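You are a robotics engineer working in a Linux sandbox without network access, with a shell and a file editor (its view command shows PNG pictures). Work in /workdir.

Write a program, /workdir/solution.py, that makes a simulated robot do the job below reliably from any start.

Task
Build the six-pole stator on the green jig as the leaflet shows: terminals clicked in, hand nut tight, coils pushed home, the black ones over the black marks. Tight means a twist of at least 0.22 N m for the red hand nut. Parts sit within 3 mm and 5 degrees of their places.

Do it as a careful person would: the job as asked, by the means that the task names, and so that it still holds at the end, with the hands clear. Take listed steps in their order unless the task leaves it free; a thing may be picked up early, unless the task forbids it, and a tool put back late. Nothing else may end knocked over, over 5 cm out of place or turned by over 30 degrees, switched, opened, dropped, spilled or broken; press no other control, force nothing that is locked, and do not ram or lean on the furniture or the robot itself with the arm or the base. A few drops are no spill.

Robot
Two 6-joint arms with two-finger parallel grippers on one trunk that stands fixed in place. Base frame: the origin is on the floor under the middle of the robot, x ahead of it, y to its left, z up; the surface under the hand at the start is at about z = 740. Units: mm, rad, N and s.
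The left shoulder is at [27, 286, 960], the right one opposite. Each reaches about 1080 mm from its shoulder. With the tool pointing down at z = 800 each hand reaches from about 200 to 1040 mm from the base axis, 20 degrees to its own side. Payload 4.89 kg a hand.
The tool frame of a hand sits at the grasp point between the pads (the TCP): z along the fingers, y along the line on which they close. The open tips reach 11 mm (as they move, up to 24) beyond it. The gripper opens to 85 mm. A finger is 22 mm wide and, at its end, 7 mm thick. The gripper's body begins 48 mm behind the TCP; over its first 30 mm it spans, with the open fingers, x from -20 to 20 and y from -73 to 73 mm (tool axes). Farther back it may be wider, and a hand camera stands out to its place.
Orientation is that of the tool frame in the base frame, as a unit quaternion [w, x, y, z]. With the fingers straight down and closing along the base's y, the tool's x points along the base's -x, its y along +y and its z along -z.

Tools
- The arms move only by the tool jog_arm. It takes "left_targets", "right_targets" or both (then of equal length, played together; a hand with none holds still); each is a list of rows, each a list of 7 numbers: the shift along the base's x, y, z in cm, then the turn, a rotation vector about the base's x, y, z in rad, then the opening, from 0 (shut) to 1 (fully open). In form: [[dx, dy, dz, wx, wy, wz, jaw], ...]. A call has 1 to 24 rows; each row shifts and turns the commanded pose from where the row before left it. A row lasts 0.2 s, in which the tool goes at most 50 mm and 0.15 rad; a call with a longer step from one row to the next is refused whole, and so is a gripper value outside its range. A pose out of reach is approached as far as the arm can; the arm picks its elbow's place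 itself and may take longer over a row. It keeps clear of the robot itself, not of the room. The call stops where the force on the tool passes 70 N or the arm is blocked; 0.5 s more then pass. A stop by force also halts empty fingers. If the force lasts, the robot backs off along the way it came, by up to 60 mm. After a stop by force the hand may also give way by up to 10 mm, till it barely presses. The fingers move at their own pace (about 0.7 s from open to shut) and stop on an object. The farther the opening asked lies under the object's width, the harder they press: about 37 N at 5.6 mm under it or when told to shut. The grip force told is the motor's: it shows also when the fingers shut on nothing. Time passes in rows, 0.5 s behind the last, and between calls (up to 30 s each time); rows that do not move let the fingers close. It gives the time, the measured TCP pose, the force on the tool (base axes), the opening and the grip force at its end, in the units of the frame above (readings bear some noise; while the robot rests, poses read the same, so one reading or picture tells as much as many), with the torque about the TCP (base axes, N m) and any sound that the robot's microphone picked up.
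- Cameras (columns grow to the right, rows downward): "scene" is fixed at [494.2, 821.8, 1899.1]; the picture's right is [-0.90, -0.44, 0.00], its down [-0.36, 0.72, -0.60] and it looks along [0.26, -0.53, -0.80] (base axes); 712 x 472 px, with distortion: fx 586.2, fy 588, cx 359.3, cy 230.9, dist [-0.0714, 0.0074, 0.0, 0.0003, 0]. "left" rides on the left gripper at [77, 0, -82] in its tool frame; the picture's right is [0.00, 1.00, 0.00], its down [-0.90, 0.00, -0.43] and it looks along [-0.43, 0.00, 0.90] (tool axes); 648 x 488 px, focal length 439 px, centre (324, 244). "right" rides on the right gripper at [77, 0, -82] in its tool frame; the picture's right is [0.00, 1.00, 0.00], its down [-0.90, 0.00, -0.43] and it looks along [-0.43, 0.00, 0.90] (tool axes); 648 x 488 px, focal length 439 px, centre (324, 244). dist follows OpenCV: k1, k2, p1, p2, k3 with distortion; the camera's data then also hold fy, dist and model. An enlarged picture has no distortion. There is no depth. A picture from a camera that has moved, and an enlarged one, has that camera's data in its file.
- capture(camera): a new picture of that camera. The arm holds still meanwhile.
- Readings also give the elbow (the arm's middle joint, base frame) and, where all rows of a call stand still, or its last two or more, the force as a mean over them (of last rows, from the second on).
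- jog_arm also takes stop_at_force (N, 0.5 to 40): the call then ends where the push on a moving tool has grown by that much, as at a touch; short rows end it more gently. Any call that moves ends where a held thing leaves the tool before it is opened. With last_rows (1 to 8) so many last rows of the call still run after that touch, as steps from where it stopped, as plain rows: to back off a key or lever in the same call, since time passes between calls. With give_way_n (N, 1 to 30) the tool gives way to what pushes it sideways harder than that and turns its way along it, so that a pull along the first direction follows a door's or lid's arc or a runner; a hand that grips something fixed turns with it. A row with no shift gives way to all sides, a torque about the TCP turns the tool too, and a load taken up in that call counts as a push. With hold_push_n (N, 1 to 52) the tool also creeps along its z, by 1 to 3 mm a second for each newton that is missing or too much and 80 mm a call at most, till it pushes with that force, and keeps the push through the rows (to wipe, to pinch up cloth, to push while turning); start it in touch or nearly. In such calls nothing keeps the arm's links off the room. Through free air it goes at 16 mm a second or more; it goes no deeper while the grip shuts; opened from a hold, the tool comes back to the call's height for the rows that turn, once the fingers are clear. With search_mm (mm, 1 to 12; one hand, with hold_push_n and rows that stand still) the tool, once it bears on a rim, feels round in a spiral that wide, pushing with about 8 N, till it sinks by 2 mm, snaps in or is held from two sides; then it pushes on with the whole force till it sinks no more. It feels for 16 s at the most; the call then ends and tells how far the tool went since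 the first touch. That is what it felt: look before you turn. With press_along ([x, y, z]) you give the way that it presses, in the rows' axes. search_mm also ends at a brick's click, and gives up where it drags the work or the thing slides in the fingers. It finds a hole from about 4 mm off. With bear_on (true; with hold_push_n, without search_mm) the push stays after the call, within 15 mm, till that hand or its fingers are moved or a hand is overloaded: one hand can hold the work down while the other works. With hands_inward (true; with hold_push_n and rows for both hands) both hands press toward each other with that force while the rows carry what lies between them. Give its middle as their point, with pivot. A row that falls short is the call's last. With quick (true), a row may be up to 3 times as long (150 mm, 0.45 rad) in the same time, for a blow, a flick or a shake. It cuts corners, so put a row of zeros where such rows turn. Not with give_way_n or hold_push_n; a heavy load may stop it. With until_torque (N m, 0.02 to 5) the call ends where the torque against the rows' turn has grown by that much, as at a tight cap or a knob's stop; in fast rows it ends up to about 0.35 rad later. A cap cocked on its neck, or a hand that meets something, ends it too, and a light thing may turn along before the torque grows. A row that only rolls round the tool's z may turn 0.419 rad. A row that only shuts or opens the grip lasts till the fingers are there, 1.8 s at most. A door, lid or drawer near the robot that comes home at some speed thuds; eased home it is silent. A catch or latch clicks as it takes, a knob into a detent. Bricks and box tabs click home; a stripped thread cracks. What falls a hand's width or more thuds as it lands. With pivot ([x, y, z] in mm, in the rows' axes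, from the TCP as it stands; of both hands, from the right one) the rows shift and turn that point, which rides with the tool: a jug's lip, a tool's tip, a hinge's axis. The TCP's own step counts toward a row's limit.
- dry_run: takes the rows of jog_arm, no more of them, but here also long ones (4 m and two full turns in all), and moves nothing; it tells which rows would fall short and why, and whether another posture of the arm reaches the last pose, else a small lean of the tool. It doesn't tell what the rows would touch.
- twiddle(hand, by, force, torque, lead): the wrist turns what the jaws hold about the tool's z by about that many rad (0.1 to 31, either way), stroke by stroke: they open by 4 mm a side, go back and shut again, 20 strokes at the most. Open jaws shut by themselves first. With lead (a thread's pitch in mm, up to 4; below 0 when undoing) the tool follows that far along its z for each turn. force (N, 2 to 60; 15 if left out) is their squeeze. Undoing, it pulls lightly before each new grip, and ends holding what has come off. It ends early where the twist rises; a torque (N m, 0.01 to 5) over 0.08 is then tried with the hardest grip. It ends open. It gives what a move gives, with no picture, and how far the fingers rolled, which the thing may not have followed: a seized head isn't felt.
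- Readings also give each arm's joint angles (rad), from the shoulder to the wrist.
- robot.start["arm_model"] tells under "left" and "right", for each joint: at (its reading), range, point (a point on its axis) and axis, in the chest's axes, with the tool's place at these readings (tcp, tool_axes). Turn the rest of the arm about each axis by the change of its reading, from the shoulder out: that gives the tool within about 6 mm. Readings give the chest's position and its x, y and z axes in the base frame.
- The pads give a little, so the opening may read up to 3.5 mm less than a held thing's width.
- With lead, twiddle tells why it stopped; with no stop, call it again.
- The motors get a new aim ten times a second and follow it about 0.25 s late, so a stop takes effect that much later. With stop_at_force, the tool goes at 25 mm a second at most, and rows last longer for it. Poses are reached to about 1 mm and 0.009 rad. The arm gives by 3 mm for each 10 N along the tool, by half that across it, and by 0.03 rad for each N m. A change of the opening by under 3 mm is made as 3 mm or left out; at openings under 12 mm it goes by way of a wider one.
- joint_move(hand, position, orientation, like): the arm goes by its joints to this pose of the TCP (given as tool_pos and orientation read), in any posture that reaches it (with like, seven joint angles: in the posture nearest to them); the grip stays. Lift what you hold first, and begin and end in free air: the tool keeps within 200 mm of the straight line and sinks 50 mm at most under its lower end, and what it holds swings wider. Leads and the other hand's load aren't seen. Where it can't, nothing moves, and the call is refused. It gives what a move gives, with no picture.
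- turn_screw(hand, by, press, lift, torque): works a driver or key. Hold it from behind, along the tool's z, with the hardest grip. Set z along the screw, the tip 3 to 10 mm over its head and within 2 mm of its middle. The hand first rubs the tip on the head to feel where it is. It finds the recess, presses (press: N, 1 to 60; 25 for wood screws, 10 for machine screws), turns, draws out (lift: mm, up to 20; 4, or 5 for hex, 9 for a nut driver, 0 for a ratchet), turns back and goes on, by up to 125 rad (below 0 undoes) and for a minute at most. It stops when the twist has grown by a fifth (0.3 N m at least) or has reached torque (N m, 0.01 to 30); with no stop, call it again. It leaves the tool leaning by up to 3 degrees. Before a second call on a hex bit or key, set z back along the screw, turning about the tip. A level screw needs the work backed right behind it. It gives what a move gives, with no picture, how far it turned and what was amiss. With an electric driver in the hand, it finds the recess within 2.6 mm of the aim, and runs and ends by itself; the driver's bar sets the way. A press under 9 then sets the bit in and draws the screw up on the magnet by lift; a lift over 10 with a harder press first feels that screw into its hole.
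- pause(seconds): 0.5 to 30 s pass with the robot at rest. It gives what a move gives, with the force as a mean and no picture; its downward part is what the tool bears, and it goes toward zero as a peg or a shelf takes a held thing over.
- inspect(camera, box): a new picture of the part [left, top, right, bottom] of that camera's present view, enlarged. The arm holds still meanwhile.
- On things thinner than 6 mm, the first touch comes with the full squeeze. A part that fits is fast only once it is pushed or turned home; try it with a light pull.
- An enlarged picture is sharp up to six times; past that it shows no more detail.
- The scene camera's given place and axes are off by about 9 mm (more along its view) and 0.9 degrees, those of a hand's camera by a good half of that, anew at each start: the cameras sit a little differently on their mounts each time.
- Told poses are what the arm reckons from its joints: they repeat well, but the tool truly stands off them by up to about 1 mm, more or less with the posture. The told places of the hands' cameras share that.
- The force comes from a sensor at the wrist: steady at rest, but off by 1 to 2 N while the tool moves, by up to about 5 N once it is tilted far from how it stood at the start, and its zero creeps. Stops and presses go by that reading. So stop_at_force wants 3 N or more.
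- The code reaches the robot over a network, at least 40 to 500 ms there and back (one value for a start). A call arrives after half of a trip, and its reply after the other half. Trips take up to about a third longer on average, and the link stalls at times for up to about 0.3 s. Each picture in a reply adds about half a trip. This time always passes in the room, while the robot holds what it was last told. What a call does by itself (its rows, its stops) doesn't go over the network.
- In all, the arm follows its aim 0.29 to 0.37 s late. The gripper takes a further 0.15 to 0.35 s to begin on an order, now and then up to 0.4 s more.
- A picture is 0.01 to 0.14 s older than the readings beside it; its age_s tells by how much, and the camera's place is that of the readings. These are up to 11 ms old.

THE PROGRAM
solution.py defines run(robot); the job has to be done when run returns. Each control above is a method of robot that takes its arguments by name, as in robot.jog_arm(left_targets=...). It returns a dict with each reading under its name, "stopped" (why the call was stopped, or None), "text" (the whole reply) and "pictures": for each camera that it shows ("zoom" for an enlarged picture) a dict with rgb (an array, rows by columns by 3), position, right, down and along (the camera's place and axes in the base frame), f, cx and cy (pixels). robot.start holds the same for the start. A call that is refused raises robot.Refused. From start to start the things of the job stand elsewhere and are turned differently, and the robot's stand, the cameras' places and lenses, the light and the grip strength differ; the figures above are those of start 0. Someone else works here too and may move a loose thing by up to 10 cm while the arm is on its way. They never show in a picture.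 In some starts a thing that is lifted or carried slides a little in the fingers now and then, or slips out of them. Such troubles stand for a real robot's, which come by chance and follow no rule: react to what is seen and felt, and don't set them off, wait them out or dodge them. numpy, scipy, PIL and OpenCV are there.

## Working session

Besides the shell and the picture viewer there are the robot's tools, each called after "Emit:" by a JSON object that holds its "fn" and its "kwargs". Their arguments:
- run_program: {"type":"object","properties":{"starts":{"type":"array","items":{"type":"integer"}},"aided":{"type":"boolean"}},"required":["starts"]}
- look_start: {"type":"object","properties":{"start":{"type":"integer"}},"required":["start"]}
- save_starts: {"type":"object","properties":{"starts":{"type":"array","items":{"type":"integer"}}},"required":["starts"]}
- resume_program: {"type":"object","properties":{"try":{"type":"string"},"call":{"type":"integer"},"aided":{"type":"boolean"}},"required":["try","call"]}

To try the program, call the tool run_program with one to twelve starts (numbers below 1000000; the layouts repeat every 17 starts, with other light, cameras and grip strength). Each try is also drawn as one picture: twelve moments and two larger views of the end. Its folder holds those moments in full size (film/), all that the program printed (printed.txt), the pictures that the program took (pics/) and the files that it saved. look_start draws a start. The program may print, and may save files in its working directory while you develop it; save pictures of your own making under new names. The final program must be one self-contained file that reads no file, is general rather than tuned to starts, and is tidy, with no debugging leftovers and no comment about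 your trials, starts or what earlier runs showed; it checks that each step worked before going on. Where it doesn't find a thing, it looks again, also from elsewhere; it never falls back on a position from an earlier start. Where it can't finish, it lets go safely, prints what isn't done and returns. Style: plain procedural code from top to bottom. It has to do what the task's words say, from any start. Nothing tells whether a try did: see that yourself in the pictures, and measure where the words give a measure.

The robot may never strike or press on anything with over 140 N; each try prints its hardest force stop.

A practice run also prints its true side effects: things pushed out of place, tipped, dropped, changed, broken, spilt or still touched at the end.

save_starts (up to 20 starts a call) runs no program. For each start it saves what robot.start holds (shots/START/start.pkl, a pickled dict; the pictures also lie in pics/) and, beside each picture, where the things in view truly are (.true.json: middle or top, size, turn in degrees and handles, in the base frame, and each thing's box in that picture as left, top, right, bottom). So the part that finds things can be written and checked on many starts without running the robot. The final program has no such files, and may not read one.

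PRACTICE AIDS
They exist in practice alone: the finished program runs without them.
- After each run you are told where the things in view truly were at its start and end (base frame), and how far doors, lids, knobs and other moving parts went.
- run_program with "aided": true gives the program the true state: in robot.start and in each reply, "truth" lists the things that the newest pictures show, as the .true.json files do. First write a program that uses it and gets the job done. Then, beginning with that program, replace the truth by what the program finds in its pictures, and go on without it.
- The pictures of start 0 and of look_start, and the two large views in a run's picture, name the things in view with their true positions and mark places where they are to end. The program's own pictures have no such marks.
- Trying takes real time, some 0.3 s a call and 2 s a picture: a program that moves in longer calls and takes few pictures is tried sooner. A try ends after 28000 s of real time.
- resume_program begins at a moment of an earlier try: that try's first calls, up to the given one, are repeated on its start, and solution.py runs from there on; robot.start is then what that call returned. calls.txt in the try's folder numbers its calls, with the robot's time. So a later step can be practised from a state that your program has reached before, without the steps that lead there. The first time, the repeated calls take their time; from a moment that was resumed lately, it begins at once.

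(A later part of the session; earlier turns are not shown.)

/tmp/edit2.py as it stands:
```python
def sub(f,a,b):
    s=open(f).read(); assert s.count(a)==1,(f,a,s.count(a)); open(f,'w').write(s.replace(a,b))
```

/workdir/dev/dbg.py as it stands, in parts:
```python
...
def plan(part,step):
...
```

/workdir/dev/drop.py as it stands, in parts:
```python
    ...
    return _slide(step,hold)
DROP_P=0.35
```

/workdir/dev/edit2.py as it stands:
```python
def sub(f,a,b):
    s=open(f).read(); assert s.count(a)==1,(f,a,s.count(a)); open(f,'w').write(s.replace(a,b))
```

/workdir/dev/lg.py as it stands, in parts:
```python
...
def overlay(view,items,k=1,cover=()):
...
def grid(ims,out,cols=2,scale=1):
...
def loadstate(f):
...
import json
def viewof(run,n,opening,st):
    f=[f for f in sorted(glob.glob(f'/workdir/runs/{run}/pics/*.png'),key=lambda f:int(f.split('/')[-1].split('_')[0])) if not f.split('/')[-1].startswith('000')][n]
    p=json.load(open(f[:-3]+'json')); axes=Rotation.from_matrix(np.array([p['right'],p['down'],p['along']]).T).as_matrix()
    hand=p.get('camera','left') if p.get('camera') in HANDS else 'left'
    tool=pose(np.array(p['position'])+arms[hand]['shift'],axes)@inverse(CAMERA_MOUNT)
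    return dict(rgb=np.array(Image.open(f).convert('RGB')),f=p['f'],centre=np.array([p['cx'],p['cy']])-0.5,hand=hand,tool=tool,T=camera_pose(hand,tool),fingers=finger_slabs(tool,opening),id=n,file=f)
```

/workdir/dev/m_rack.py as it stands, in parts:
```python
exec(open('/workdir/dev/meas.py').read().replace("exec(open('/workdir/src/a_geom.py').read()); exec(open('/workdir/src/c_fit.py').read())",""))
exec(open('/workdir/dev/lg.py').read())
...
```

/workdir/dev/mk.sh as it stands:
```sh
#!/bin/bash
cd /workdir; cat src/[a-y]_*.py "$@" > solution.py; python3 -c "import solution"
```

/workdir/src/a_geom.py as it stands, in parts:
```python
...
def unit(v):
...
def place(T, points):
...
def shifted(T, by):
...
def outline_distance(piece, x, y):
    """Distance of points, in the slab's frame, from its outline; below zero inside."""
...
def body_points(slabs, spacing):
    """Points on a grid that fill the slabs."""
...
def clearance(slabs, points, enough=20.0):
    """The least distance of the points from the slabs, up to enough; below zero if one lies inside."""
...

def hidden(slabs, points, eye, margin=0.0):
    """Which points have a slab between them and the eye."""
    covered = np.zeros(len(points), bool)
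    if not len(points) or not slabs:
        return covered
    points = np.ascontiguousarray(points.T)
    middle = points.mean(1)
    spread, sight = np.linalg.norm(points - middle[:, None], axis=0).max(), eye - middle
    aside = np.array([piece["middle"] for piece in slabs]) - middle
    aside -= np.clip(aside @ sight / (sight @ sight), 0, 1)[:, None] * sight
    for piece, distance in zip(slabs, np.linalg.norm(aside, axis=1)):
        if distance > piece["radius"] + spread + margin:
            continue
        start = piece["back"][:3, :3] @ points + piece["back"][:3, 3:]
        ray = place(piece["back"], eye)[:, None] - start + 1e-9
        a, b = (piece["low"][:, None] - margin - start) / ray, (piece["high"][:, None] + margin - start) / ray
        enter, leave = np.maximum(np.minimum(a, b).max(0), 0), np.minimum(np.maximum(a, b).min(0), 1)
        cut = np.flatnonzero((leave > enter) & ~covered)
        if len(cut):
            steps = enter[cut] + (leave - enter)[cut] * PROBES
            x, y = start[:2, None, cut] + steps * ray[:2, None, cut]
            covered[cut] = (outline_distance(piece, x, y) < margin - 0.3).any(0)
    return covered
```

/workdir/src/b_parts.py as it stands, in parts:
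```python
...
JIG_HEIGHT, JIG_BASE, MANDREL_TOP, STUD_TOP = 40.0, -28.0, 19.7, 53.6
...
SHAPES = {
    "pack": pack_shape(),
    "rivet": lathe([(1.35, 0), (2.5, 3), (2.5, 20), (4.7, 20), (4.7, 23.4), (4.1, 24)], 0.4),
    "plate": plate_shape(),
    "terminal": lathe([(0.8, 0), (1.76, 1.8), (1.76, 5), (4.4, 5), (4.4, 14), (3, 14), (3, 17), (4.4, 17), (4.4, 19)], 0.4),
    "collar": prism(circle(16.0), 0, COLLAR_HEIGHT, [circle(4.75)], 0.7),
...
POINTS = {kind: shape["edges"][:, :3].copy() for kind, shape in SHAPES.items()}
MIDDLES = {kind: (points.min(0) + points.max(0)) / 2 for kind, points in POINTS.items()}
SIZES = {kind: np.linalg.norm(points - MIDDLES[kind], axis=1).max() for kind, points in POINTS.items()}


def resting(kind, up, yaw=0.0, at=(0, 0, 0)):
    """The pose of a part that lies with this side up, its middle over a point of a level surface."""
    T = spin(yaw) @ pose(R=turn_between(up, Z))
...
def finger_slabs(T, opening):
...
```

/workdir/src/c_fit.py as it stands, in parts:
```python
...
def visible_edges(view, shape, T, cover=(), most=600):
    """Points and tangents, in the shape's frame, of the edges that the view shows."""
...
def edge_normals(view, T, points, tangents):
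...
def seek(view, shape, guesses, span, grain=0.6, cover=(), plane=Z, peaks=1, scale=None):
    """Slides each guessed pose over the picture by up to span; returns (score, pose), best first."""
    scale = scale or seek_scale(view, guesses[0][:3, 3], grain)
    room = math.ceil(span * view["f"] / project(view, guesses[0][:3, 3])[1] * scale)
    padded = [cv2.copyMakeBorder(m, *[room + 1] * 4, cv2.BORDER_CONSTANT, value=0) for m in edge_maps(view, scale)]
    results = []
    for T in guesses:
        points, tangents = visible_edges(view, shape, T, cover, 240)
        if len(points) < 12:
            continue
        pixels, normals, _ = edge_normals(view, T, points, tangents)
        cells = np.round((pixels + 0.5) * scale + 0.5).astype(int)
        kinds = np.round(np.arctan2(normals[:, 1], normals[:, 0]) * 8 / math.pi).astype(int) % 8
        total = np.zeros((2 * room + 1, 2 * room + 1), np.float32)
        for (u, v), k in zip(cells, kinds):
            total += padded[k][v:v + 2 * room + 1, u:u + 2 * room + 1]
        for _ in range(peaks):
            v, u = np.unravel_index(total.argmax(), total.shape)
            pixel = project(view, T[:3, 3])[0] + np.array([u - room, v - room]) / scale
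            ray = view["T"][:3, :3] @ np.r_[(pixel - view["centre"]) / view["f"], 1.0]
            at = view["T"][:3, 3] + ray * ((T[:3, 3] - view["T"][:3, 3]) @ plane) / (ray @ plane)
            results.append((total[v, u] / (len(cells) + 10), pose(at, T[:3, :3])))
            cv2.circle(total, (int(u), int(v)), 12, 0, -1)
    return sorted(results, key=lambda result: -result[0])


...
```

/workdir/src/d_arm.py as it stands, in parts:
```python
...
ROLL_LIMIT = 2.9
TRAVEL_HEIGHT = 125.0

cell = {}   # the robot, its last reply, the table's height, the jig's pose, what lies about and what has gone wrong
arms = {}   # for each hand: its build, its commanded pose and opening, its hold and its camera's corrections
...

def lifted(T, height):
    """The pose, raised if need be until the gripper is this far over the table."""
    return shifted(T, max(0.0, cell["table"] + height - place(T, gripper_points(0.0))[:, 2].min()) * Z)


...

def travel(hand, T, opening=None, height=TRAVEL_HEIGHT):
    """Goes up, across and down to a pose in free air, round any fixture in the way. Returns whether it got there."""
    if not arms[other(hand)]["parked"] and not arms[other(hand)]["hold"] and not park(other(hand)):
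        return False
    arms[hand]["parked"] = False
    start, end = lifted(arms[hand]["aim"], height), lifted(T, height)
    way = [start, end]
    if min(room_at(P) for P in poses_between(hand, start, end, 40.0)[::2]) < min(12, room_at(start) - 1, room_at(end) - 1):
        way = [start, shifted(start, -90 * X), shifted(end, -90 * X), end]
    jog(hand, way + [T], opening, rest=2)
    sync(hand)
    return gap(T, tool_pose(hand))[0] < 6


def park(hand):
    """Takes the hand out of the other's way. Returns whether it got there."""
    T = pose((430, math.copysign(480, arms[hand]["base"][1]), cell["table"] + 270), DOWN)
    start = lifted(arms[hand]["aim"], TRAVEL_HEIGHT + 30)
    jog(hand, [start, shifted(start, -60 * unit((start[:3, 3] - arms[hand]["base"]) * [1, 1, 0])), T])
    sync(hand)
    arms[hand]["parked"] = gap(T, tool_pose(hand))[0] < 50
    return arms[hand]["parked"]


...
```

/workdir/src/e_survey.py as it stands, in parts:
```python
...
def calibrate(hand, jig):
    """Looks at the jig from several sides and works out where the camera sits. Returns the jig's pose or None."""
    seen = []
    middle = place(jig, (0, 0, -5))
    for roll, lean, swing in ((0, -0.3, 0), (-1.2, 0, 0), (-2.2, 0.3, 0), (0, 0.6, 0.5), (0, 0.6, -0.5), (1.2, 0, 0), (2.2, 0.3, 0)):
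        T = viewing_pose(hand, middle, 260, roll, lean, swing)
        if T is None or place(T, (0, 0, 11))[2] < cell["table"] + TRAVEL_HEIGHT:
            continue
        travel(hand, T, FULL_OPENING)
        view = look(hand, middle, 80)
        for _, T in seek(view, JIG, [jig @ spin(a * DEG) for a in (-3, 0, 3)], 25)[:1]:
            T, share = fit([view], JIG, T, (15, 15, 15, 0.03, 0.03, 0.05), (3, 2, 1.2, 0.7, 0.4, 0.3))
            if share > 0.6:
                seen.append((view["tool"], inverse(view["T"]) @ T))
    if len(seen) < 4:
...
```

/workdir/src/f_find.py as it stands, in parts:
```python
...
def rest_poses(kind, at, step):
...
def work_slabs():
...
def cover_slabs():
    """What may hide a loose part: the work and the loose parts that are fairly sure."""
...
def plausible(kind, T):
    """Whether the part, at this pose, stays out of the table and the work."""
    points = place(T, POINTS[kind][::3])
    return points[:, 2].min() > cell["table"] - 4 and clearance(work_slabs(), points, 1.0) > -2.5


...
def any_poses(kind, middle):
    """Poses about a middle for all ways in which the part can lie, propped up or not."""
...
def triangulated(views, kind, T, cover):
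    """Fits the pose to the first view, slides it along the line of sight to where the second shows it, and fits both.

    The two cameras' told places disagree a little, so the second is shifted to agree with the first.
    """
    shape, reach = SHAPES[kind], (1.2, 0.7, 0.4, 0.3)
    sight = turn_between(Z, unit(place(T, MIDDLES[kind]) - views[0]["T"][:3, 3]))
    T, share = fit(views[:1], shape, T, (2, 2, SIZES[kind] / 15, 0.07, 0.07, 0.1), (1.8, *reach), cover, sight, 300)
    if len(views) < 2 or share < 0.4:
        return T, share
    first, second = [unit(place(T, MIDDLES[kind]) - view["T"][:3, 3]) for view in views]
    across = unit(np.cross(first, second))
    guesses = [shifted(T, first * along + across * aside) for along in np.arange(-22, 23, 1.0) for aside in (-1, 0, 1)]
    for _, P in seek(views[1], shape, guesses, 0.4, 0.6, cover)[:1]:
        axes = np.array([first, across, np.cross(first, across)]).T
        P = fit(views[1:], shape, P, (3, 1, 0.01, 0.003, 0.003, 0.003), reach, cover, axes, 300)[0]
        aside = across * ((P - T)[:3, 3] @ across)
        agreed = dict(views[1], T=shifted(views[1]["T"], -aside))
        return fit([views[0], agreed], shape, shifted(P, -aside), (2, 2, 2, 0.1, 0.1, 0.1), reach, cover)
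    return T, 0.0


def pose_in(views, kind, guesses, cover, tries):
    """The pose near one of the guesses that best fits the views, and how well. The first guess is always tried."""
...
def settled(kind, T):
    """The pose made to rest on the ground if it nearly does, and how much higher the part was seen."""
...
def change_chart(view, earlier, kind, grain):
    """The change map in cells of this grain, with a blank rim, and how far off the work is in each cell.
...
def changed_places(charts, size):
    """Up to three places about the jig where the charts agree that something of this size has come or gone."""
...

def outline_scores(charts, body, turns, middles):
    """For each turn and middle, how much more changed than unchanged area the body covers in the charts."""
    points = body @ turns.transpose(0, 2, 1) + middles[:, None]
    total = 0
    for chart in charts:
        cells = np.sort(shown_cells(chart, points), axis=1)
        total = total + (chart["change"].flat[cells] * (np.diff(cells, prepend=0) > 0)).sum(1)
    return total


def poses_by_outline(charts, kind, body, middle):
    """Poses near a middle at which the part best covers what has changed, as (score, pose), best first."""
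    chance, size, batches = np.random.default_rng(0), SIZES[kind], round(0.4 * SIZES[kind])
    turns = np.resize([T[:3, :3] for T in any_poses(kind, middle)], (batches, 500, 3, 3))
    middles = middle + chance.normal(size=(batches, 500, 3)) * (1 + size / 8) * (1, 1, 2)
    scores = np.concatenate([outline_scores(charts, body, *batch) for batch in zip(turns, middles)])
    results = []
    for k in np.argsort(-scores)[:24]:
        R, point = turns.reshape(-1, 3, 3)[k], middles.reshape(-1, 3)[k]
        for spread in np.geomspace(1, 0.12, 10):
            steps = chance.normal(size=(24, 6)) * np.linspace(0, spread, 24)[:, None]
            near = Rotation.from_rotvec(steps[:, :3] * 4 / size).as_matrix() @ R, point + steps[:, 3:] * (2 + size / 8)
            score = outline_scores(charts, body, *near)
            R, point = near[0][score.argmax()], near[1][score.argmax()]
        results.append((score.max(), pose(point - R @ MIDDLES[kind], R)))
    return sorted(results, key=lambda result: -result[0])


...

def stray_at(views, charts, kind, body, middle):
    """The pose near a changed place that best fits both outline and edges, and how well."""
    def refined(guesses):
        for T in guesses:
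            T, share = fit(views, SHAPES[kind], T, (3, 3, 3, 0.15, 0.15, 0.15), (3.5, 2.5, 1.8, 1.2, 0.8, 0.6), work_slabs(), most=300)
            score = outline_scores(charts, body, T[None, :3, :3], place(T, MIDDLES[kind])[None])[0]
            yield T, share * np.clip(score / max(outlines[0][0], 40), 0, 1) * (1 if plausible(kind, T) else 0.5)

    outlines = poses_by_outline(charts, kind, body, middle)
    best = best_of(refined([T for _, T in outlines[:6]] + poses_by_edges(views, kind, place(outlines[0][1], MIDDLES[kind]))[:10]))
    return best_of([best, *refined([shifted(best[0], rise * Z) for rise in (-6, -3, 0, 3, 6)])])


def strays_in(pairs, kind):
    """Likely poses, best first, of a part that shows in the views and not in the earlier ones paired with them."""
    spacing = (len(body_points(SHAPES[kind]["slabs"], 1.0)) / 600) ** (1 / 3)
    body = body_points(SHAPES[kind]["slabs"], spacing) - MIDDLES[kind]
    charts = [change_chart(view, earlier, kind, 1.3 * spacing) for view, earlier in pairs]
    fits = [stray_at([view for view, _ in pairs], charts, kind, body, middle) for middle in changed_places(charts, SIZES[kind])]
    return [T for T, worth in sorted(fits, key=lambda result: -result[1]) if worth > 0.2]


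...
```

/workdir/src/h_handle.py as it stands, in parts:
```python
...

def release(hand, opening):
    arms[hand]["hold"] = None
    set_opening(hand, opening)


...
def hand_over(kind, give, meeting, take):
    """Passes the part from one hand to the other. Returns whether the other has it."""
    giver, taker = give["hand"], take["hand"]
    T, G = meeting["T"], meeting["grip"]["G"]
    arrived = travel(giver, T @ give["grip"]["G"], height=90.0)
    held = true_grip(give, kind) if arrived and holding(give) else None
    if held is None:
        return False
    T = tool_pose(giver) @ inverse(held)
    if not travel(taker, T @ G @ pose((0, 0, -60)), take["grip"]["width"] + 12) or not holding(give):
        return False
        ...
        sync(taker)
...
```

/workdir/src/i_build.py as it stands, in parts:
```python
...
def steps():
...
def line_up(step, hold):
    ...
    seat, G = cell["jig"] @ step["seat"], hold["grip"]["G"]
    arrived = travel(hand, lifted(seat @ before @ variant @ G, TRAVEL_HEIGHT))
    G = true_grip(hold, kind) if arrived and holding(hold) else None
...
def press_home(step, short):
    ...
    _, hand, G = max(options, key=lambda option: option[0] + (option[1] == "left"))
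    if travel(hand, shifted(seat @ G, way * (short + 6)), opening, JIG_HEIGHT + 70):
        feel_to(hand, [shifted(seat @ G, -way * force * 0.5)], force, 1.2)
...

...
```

View /tmp/m.png

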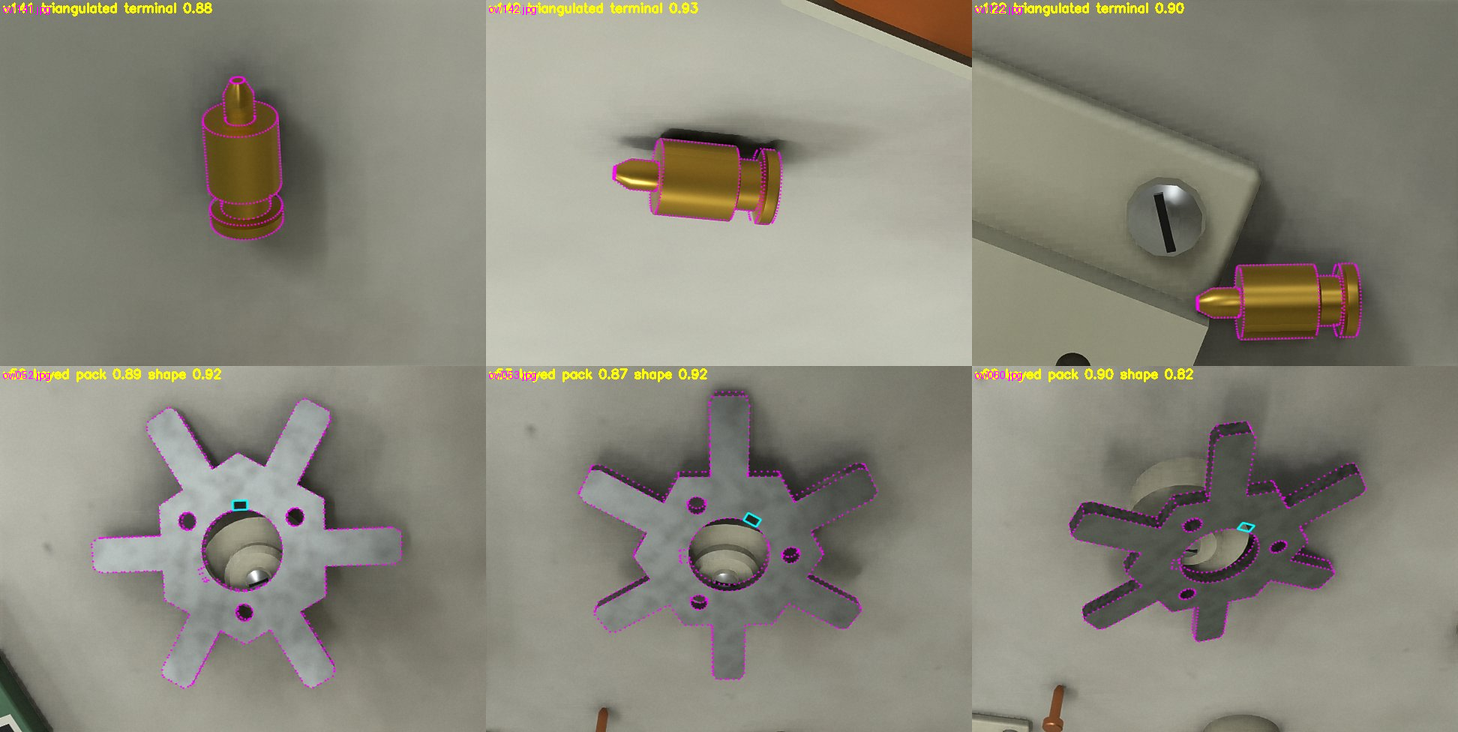

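```bash
cd /workdir && sed -i 's/def viewof(run,n,opening,st):/def viewof(run,n,opening,st,hand="left"):/; /hand=p.get(.camera/d' dev/lg.py && cat > dev/t_ex.py <<'P'
exec(open('/workdir/dev/lg.py').read())
np.set_printoptions(precision=2,suppress=True)
st=loadstate('runs/016_start6/st/09.pkl')
V=[viewof('016_start6',n,85,st,'right') for n in (141,142)]
k='terminal'; sh=SHAPES[k]
res=seek(V[0],sh,rest_poses(k,np.array([984,-332,cell['table']]),10),9,SIZES[k]/25)
T=res[0][1]
for v in V: print(v['T'][:3,3], unit(place(T,MIDDLES[k])-v['T'][:3,3]))
_fit=fit
def fit(views,*a,**kw):
    r=_fit(views,*a,**kw); print([v['id'] for v in views],place(a[1],MIDDLES[k]),'->',place(r[0],MIDDLES[k]),r[0][:3,2],round(r[1],2)); return r
P,s=triangulated(V,k,T,[])
A=fit(V[:1],sh,T,(2,2,.01,.01,.01,.1))[0]
B=fit(V[1:],sh,seek(V[1],sh,[A],5,.4)[0][1],(2,2,.01,.01,.01,.1))[0]
grid([overlay(v,[(sh,X_)],1) for X_ in (P,) for v in V],'/tmp/m.png')
P
python3 dev/t_ex.py; grep -n "v142" runs/016_start6/trace.txt
```

```text
[ 868.99 -340.09  951.73] [ 0.49  0.03 -0.87]
[ 914.29 -132.24  847.24] [ 0.3  -0.85 -0.43]
[141] [ 984.54 -333.14  745.42] -> [ 984.59 -333.24  745.61] [ 0.99  0.14 -0.01] 0.88
[142] [ 984.73 -334.44  745.12] -> [ 984.82 -334.44  745.07] [ 0.99  0.14 -0.01] 0.87
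[141, 142] [ 984.93 -334.43  745.14] -> [ 984.82 -334.13  745.34] [ 0.99  0.13 -0.01] 0.54
[141] [ 984.54 -333.14  745.42] -> [ 984.74 -333.23  745.4 ] [ 0.99  0.14 -0.  ] 0.88
[142] [ 984.64 -334.25  745.4 ] -> [ 984.6  -333.79  745.4 ] [ 0.99  0.14 -0.  ] 0.93
601:  fit[triangulated] terminal v142 share 0.52 moved [-0.03  0.17  0.16] [ 0.1 -0.5 -0.1]
602:  fit[triangulated] terminal v142 share 0.56 moved [ 0.05 -0.16 -0.11] [ 1.8 -0.2  0.3]
603:  fit[triangulated] terminal v142 share 0.52 moved [ 0.09 -0.22  0.  ] [-0.4 -0.6 -0.2]
604:  fit[triangulated] terminal v142 share 0.51 moved [ 0.1  -0.22  0.03] [-1.1 -0.9 -0.3]
605:  fit[triangulated] terminal v142 share 0.39 moved [-0.08  0.21  0.32] [ 0.3 -0.9  0. ]
606:  fit[triangulated] terminal v142 share 0.33 moved [-0.09  0.74  0.35] [ 0.9 -0.1  0.3]
607:  fit[triangulated] terminal v142 share 0.34 moved [-0.28  0.63  0.39] [-0.3  0.4 -0.9]
608:  fit[triangulated] terminal v142 share 0.56 moved [ 0.06 -0.16 -0.12] [ 2.2 -0.1  0.3]
609:  fit[triangulated] terminal v142 share 0.29 moved [-0.24  0.54  0.27] [ 0.7  0.2 -0.2]
610:  fit[triangulated] terminal v142 share 0.44 moved [ 0.38 -1.02 -0.54] [-0.4  0.2  0.4]
611:  fit[triangulated] terminal v142 share 0.40 moved [ 0.54 -0.4  -0.34] [-0.6 -2.2  0.7]
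```

```bash
cd /workdir && python3 - <<'P'
exec(open('/workdir/dev/edit2.py').read())
f='src/f_find.py'
sub(f,'''    guesses = [shifted(T, first * along + across * aside) for along in np.arange(-22, 23, 1.0) for aside in (-1, 0, 1)]
    for _, P in seek(views[1], shape, guesses, 0.4, 0.6, cover)[:1]:
        axes = np.array([first, across, np.cross(first, across)]).T
''','''    axes = np.array([first, across, np.cross(first, across)]).T
    guesses = [P for P in (shifted(T, first * along) for along in range(-22, 23)) if plausible(kind, P)]
    guesses = [shifted(P, across * aside) for P in guesses for aside in (-1, 0, 1)]
    for _, P in seek(views[1], shape, guesses, 0.4, 0.6, cover, axes[:, 2])[:1] if guesses else ():
''')
sub(f,'''    points = place(T, POINTS[kind][::3])
    return points[:, 2].min() > cell["table"] - 4 and clearance(work_slabs(), points, 1.0) > -2.5
''','''    points, work = place(T, POINTS[kind][::3]), work_slabs()
    depth = -clearance(work, points, 1.0)
    return (points[:, 2].min() > cell["table"] - 4 and depth < 2.5
            and (depth < 0 or share_inside(work, place(T, BODIES[kind])) < 0.35))
''')
sub(f,'''    spacing = (len(body_points(SHAPES[kind]["slabs"], 1.0)) / 600) ** (1 / 3)
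    body = body_points(SHAPES[kind]["slabs"], spacing) - MIDDLES[kind]
    charts = [change_chart(view, earlier, kind, 1.3 * spacing) for view, earlier in pairs]
    fits = [stray_at([view for view, _ in pairs], charts, kind, body, middle) for middle in changed_places(charts, SIZES[kind])]
''','''    charts = [change_chart(view, earlier, kind, 1.3 * SPACINGS[kind]) for view, earlier in pairs]
    fits = [stray_at([view for view, _ in pairs], charts, kind, middle) for middle in changed_places(charts, SIZES[kind])]
''')
sub(f,'def stray_at(views, charts, kind, body, middle):','def stray_at(views, charts, kind, middle):')
sub(f,'outline_scores(charts, body, T[None','outline_scores(charts, kind, T[None')
sub(f,'outlines = poses_by_outline(charts, kind, body, middle)','outlines = poses_by_outline(charts, kind, middle)')
sub(f,'def poses_by_outline(charts, kind, body, middle):','def poses_by_outline(charts, kind, middle):')
sub(f,'outline_scores(charts, body, *batch)','outline_scores(charts, kind, *batch)')
sub(f,'outline_scores(charts, body, *near)','outline_scores(charts, kind, *near)')
sub(f,'''def outline_scores(charts, body, turns, middles):
    """For each turn and middle, how much more changed than unchanged area the body covers in the charts."""
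    points = body @ turns''','''def outline_scores(charts, kind, turns, middles):
    """For each turn and middle, how much more changed than unchanged area the part covers in the charts."""
    points = (BODIES[kind] - MIDDLES[kind]) @ turns''')
sub('src/b_parts.py','''for kind, points in POINTS.items()}


def resting''','''for kind, points in POINTS.items()}
SPACINGS = {kind: (len(body_points(shape["slabs"], 1.0)) / 600) ** (1 / 3) for kind, shape in SHAPES.items()}
BODIES = {kind: body_points(shape["slabs"], SPACINGS[kind]) for kind, shape in SHAPES.items()}


def resting''')
sub('src/a_geom.py','''def hidden(slabs''','''def share_inside(slabs, points):
    inside = np.zeros(len(points), bool)
    for piece in slabs:
        x, y, z = place(piece["back"], points).T
        inside |= (outline_distance(piece, x, y) < 0) & (z > piece["low"][2]) & (z < piece["high"][2])
    return inside.mean()


def hidden(slabs''')
f='src/d_arm.py'
sub(f,'TRAVEL_HEIGHT = 125.0','TRAVEL_HEIGHT = 135.0')
sub(f,'def lifted(T, height):\n    """The pose, raised if need be until the gripper is this far over the table."""','def lifted(T, height=TRAVEL_HEIGHT):\n    """The pose, raised if need be until the gripper is this far over the table."""')
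sub(f,'def travel(hand, T, opening=None, height=TRAVEL_HEIGHT):','def travel(hand, T, opening=None):')
sub(f,'lifted(arms[hand]["aim"], height), lifted(T, height)','lifted(arms[hand]["aim"]), lifted(T)')
sub(f,'TRAVEL_HEIGHT + 30','TRAVEL_HEIGHT + 20')
sub('src/e_survey.py','< cell["table"] + TRAVEL_HEIGHT:','< cell["table"] + JIG_HEIGHT + 85:')
sub('src/h_handle.py',', height=90.0)',')')
sub('src/i_build.py','opening, JIG_HEIGHT + 70):','opening):')
sub('src/i_build.py','variant @ G, TRAVEL_HEIGHT))','variant @ G))')
P
python3 dev/t_ex.py | head -6
cat > /tmp/t.py <<'P'
exec(open('/workdir/dev/lg.py').read())
np.set_printoptions(precision=2,suppress=True)
st=loadstate('runs/016_start12/stray/100.pkl')
V=[viewof('016_start12',n,85,st) for n in (104,105)]
pairs=list(zip(st['views'],[dict(v,fingers=finger_slabs(v['tool'],85)) for v in st['before']]))
T=strays_in(pairs,'terminal')[0]
t=time.time()
P,s=triangulated(V,'terminal',T,cover_slabs()); print(place(P,MIDDLES['terminal']),P[2,:3],s,time.time()-t)
P,s=pose_in(V,'terminal',any_poses('terminal',place(T,MIDDLES['terminal'])),cover_slabs(),14); print(place(P,MIDDLES['terminal']),P[2,:3],s,time.time()-t)
P,rise=settled('terminal',P)
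r=plan(dict(kind='terminal',T=P,rise=rise),steps()[7]); print(r[0], [ (h.get('hand'),h['grip']['uses'],h.get('cost')) for h in r[1]])
P
python3 /tmp/t.py; time python3 -c "exec(open('/workdir/dev/lg.py').read())"
```

```text
[ 868.99 -340.09  951.73] [ 0.49  0.03 -0.87]
[ 914.29 -132.24  847.24] [ 0.3  -0.85 -0.43]
[141] [ 984.54 -333.14  745.42] -> [ 984.59 -333.24  745.61] [ 0.99  0.14 -0.01] 0.88
[142] [ 984.37 -333.25  745.72] -> [ 984.42 -333.25  745.65] [ 0.99  0.14 -0.01] 0.91
[141, 142] [ 984.53 -333.24  745.72] -> [ 984.53 -333.24  745.75] [ 0.99  0.14 -0.01] 0.9
[141] [ 984.54 -333.14  745.42] -> [ 984.74 -333.23  745.4 ] [ 0.99  0.14 -0.  ] 0.88
[785.73 106.57 805.14] [ 0.45  0.89 -0.02] 0.8107074569789675 0.6238048076629639
[791.1  100.8  799.16] [0.21 0.17 0.96] 0.46808510638297873 10.286925077438354
shift [('left', 'shift', np.float64(1.2907706109976338)), ('left', 'shift', np.float64(4.431951582890835))]
real	0m1.888s
user	0m1.874s
sys	0m0.188s
```

```bash
cd /workdir && python3 - <<'P'
exec(open('/workdir/dev/edit2.py').read())
f='src/c_fit.py'
sub(f,'''        points, tangents = visible_edges(view, shape, T, cover, 240)
        if len(points) < 12:
            continue
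        pixels, normals, _ = edge_normals(view, T, points, tangents)
''','''        points, tangents = visible_edges(view, shape, T, (), 240)
        shown = ~hidden(cover, place(T, points), view["T"][:3, 3], 0.7)
        if shown.sum() < 12:
            continue
        pixels, normals, _ = edge_normals(view, T, points[shown], tangents[shown])
''')
sub(f,'total[v, u] / (len(cells) + 10)','total[v, u] / (len(cells) + 0.4 * np.sum(~shown) + 10)')
P
python3 /tmp/t.py; cat dev/t_stray.py | head -40; cat dev/t_held.py
```

```text
[785.73 106.57 805.14] [ 0.45  0.89 -0.02] 0.8107074569789675 0.597287654876709
[793.63  98.55 799.08] [ 0.53 -0.05  0.85] 0.49557522123893805 10.177303552627563
shift [('right', 'shift', np.float64(1.296300170375341)), ('right', 'shift', np.float64(4.025778894487573))]
exec(open('/workdir/dev/lg.py').read())
np.set_printoptions(precision=1,suppress=True,linewidth=170)
out={}
for a in sys.argv[2:]:
    s,n=a.split(':')
    st=loadstate(f'/workdir/runs/014_start{s}/stray/d{n}.pkl'); kind=st['kind']; V=st['views']; t=time.time(); J=cell['jig'][:3,3]
    _sa=stray_at; log=[]
    def stray_at(*k):
        r=_sa(*k); log.append(r); return r
    res=strays_in(list(zip(V,st['before'])),kind); stray_at=_sa
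    print(a,kind,f'{time.time()-t:.0f}s',' | '.join(f"{w:.2f} {place(T,MIDDLES[kind])-J} up{np.round(T[2,:3],2).tolist()}" for T,w in sorted(log,key=lambda r:-r[1]) if w>0.2),flush=True)
    if res: pickle.dump(res[0],open(f'/tmp/pose_{s}_{n}.pkl','wb'))
exec(open('/workdir/dev/lg.py').read())
import re
np.set_printoptions(precision=1,suppress=True,linewidth=170)
def samples():
    for d in sorted(glob.glob('/workdir/runs/015_start*/')):
        n=-1; seen=set(); run=d.split('/')[-2]
        for l in open(d+'trace.txt'):
            if '> do_step' in l: n+=1
            if '> pick_up' in l and 'coil' in l:
                p=np.array(re.search(r'G\[(.*?)\]',l)[1].split(),float); G=min(COIL_GRIPS,key=lambda g:np.linalg.norm(g['G'][:3,3]-p))['G']
            m=re.search(r'fit\[held_pose\] (.* coil) v(\d+) share (\S+)',l)
            if m and m[2] not in seen:
                seen.add(m[2]); yield run,n,m[1],int(m[2]),float(m[3]),G
res=[];ims=[]
for run,n,kind,i,old,G in samples():
    if old>float(sys.argv[1]): continue
    st=loadstate(f'/workdir/runs/{run}/st/{n:02d}.pkl'); v=viewof(run,i,26.9,st); cell['reply']={'left_opening':26.9}
    t=time.time(); T,share=held_pose(v,kind,G); D=inverse(v['tool'])@T@G
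    print(run[4:],i,kind,f'{old:.2f}->{share:.2f}',D[:3,3],turn_of(D[:3,:3])/DEG,f'{time.time()-t:.1f}s')
    if share<0.8: ims.append(overlay(v,[(SHAPES[kind],T)],cover=work_slabs()))
if ims: grid(ims[:9],'/tmp/a.png',3,0.7)
```

```bash
cd /workdir && cat >> /tmp/t.py <<'P'
k='terminal'; m=place(T,MIDDLES[k]); G=any_poses(k,m); print(len(G))
for grain in (0.4,0.6,0.8,1.0,1.3):
  for vi in (0,1):
    res=seek(V[vi],SHAPES[k],G,9,grain,cover_slabs())
    ok=[(i,round(float(s),2)) for i,(s,P) in enumerate(res) if P[:3,2]@T[:3,2]>0.95 and np.linalg.norm(place(P,MIDDLES[k])-m)<3]
    print(grain,vi,ok[:4],[round(float(s),2) for s,_ in res[:3]],res[0][1][:3,2],place(res[0][1],MIDDLES[k]))
P
python3 /tmp/t.py
```

```text
[785.73 106.57 805.14] [ 0.45  0.89 -0.02] 0.8107074569789675 0.5259640216827393
[793.63  98.55 799.08] [ 0.53 -0.05  0.85] 0.49557522123893805 6.503802299499512
shift [('right', 'shift', np.float64(1.296300170375341)), ('right', 'shift', np.float64(4.025778894487573))]
163
0.4 0 [(24, 0.27), (97, 0.21)] [0.43, 0.43, 0.42] [-0.22  0.13  0.97] [788.99  98.39 805.25]
0.4 1 [(5, 0.28), (27, 0.24), (59, 0.21), (62, 0.21)] [0.36, 0.32, 0.32] [-0.42  0.57  0.71] [788.02 103.43 805.25]
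0.6 0 [] [0.47, 0.44, 0.43] [-0.38  0.33  0.87] [789.09  98.18 805.25]
0.6 1 [(36, 0.24), (63, 0.22), (109, 0.19)] [0.36, 0.36, 0.33] [ 0.29 -0.65  0.71] [783.4  109.78 805.25]
0.8 0 [] [0.46, 0.44, 0.41] [-0.38  0.33  0.87] [789.09  98.18 805.25]
0.8 1 [(39, 0.25), (115, 0.2)] [0.37, 0.36, 0.32] [ 0.29 -0.65  0.71] [782.53 109.65 805.25]
1.0 0 [] [0.43, 0.4, 0.35] [-0.38  0.33  0.87] [789.09  98.18 805.25]
1.0 1 [(79, 0.22), (126, 0.2)] [0.37, 0.36, 0.31] [ 0.29 -0.65  0.71] [781.88 110.33 805.25]
1.3 0 [] [0.4, 0.36, 0.34] [-0.38  0.33  0.87] [789.35  97.58 805.25]
1.3 1 [] [0.38, 0.37, 0.31] [ 0.53 -0.47  0.71] [779.86 110.77 805.25]
```

```bash
cd /workdir && ls dev/poses | tr '\n' ' '; cat > dev/t_stray2.py <<'P'
exec(open('/workdir/dev/lg.py').read())
np.set_printoptions(precision=1,suppress=True,linewidth=170)
import os
files=sorted(glob.glob('/workdir/dev/poses/pose_*.pkl'))[int(sys.argv[1])::int(sys.argv[2])]
for f in files:
    s,n=f.split('/')[-1][5:-4].split('_'); old=pickle.load(open(f,'rb'))
    st=loadstate(f'/workdir/runs/014_start{s}/stray/d{n}.pkl'); kind=st['kind']; V=st['views']; t=time.time(); J=cell['jig'][:3,3]
    res=strays_in(list(zip(V,st['before'])),kind)
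    d=[np.linalg.norm(place(T,MIDDLES[kind])-place(old,MIDDLES[kind])) for T in res]
    print(s,n,kind,f'{time.time()-t:.0f}s',np.array(d),place(old,MIDDLES[kind])-J,'' if d and d[0]<2 else '<<<<',flush=True)
P
export OMP_NUM_THREADS=1; (timeout 560 python3 dev/t_stray2.py 0 4 > /tmp/s0.txt 2>&1 &) ; timeout 560 python3 dev/t_stray2.py 1 4 > /tmp/s1.txt 2>&1; sleep 5; cat /tmp/s0.txt /tmp/s1.txt
```

```text
pose_0_0.pkl pose_11_0.pkl pose_11_1.pkl pose_11_2.pkl pose_11_3.pkl pose_1_0.pkl pose_1_1.pkl pose_2_0.pkl pose_3_0.pkl pose_3_1.pkl pose_3_2.pkl pose_3_3.pkl pose_5_0.pkl pose_5_1.pkl pose_5_2.pkl pose_5_3.pkl pose_6_0.pkl pose_6_1.pkl pose_6_2.pkl pose_6_4.pkl pose_7_0.pkl pose_7_1.pkl pose_7_2.pkl pose_7_3.pkl pose_7_4.pkl pose_8_0.pkl pose_8_1.pkl pose_8_2.pkl pose_8_3.pkl pose_9_0.pkl pose_9_1.pkl pose_9_2.pkl pose_9_3.pkl pose_9_4.pkl pose_9_5.pkl 0 0 pack 40s [0.] [-172.9    9.1  -22.3] 
11 3 copper coil 78s [1.6 0. ] [-48.9   2.5 -13.7] 
3 0 rivet 24s [0.  3.1] [  1.7 -90.3 -36.1] 
5 0 plate 64s [0. 0.] [-0.   0.2 16.6] 
6 0 terminal 21s [0.] [-28.  -19.9  23.5] 
7 0 terminal 20s [0.  4.8] [ 24.2 -32.7 -23.3] 
7 4 nut 36s [0.  0.1 0.4] [-23.2  66.9 -16.8] 
8 3 black coil 70s [ 0.   0.4 21.2] [ 24.4  45.2 -14.2] 
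11 0 copper coil 71s [0.  0.1] [ 36.7 -50.8 -13.7] 
1 0 pack 93s [ 0.  15.8] [-44.6 -75.6 -23.4] 
3 1 rivet 24s [0.  0.1 5.9] [ 24.3  59.9 -24.8] 
5 1 terminal 18s [2.5] [ -1.7 -38.6 -21.3] <<<<
6 1 terminal 21s [  0.  176.2 182.4] [-19.9  52.8 -24.4] 
7 1 terminal 17s [0.] [ 26.1  28.7 -22.7] 
8 0 collar 13s [ 0.   0.1 38.4] [114.2  20.4 -30.4] 
9 0 black coil 40s [0.] [  -4.  -162.3  -19.4] 
9 4 copper coil 60s [2.1 4.1 4. ] [-56.2  48.1 -15.5] <<<<
```

```bash
cd /workdir && sed -i 's/lifted(hold\[.T.\]@hold\[.grip.\]\[.G.\],TRAVEL_HEIGHT)/lifted(hold["T"]@hold["grip"]["G"])/; s/DROP_P=0.35/DROP_P=0.25/' dev/drop.py && dev/mk.sh dev/dbg.py dev/drop.py && mkdir -p dev/old/v4 && cp src/*.py dev/old/v4/
```

```text
(no output)
```

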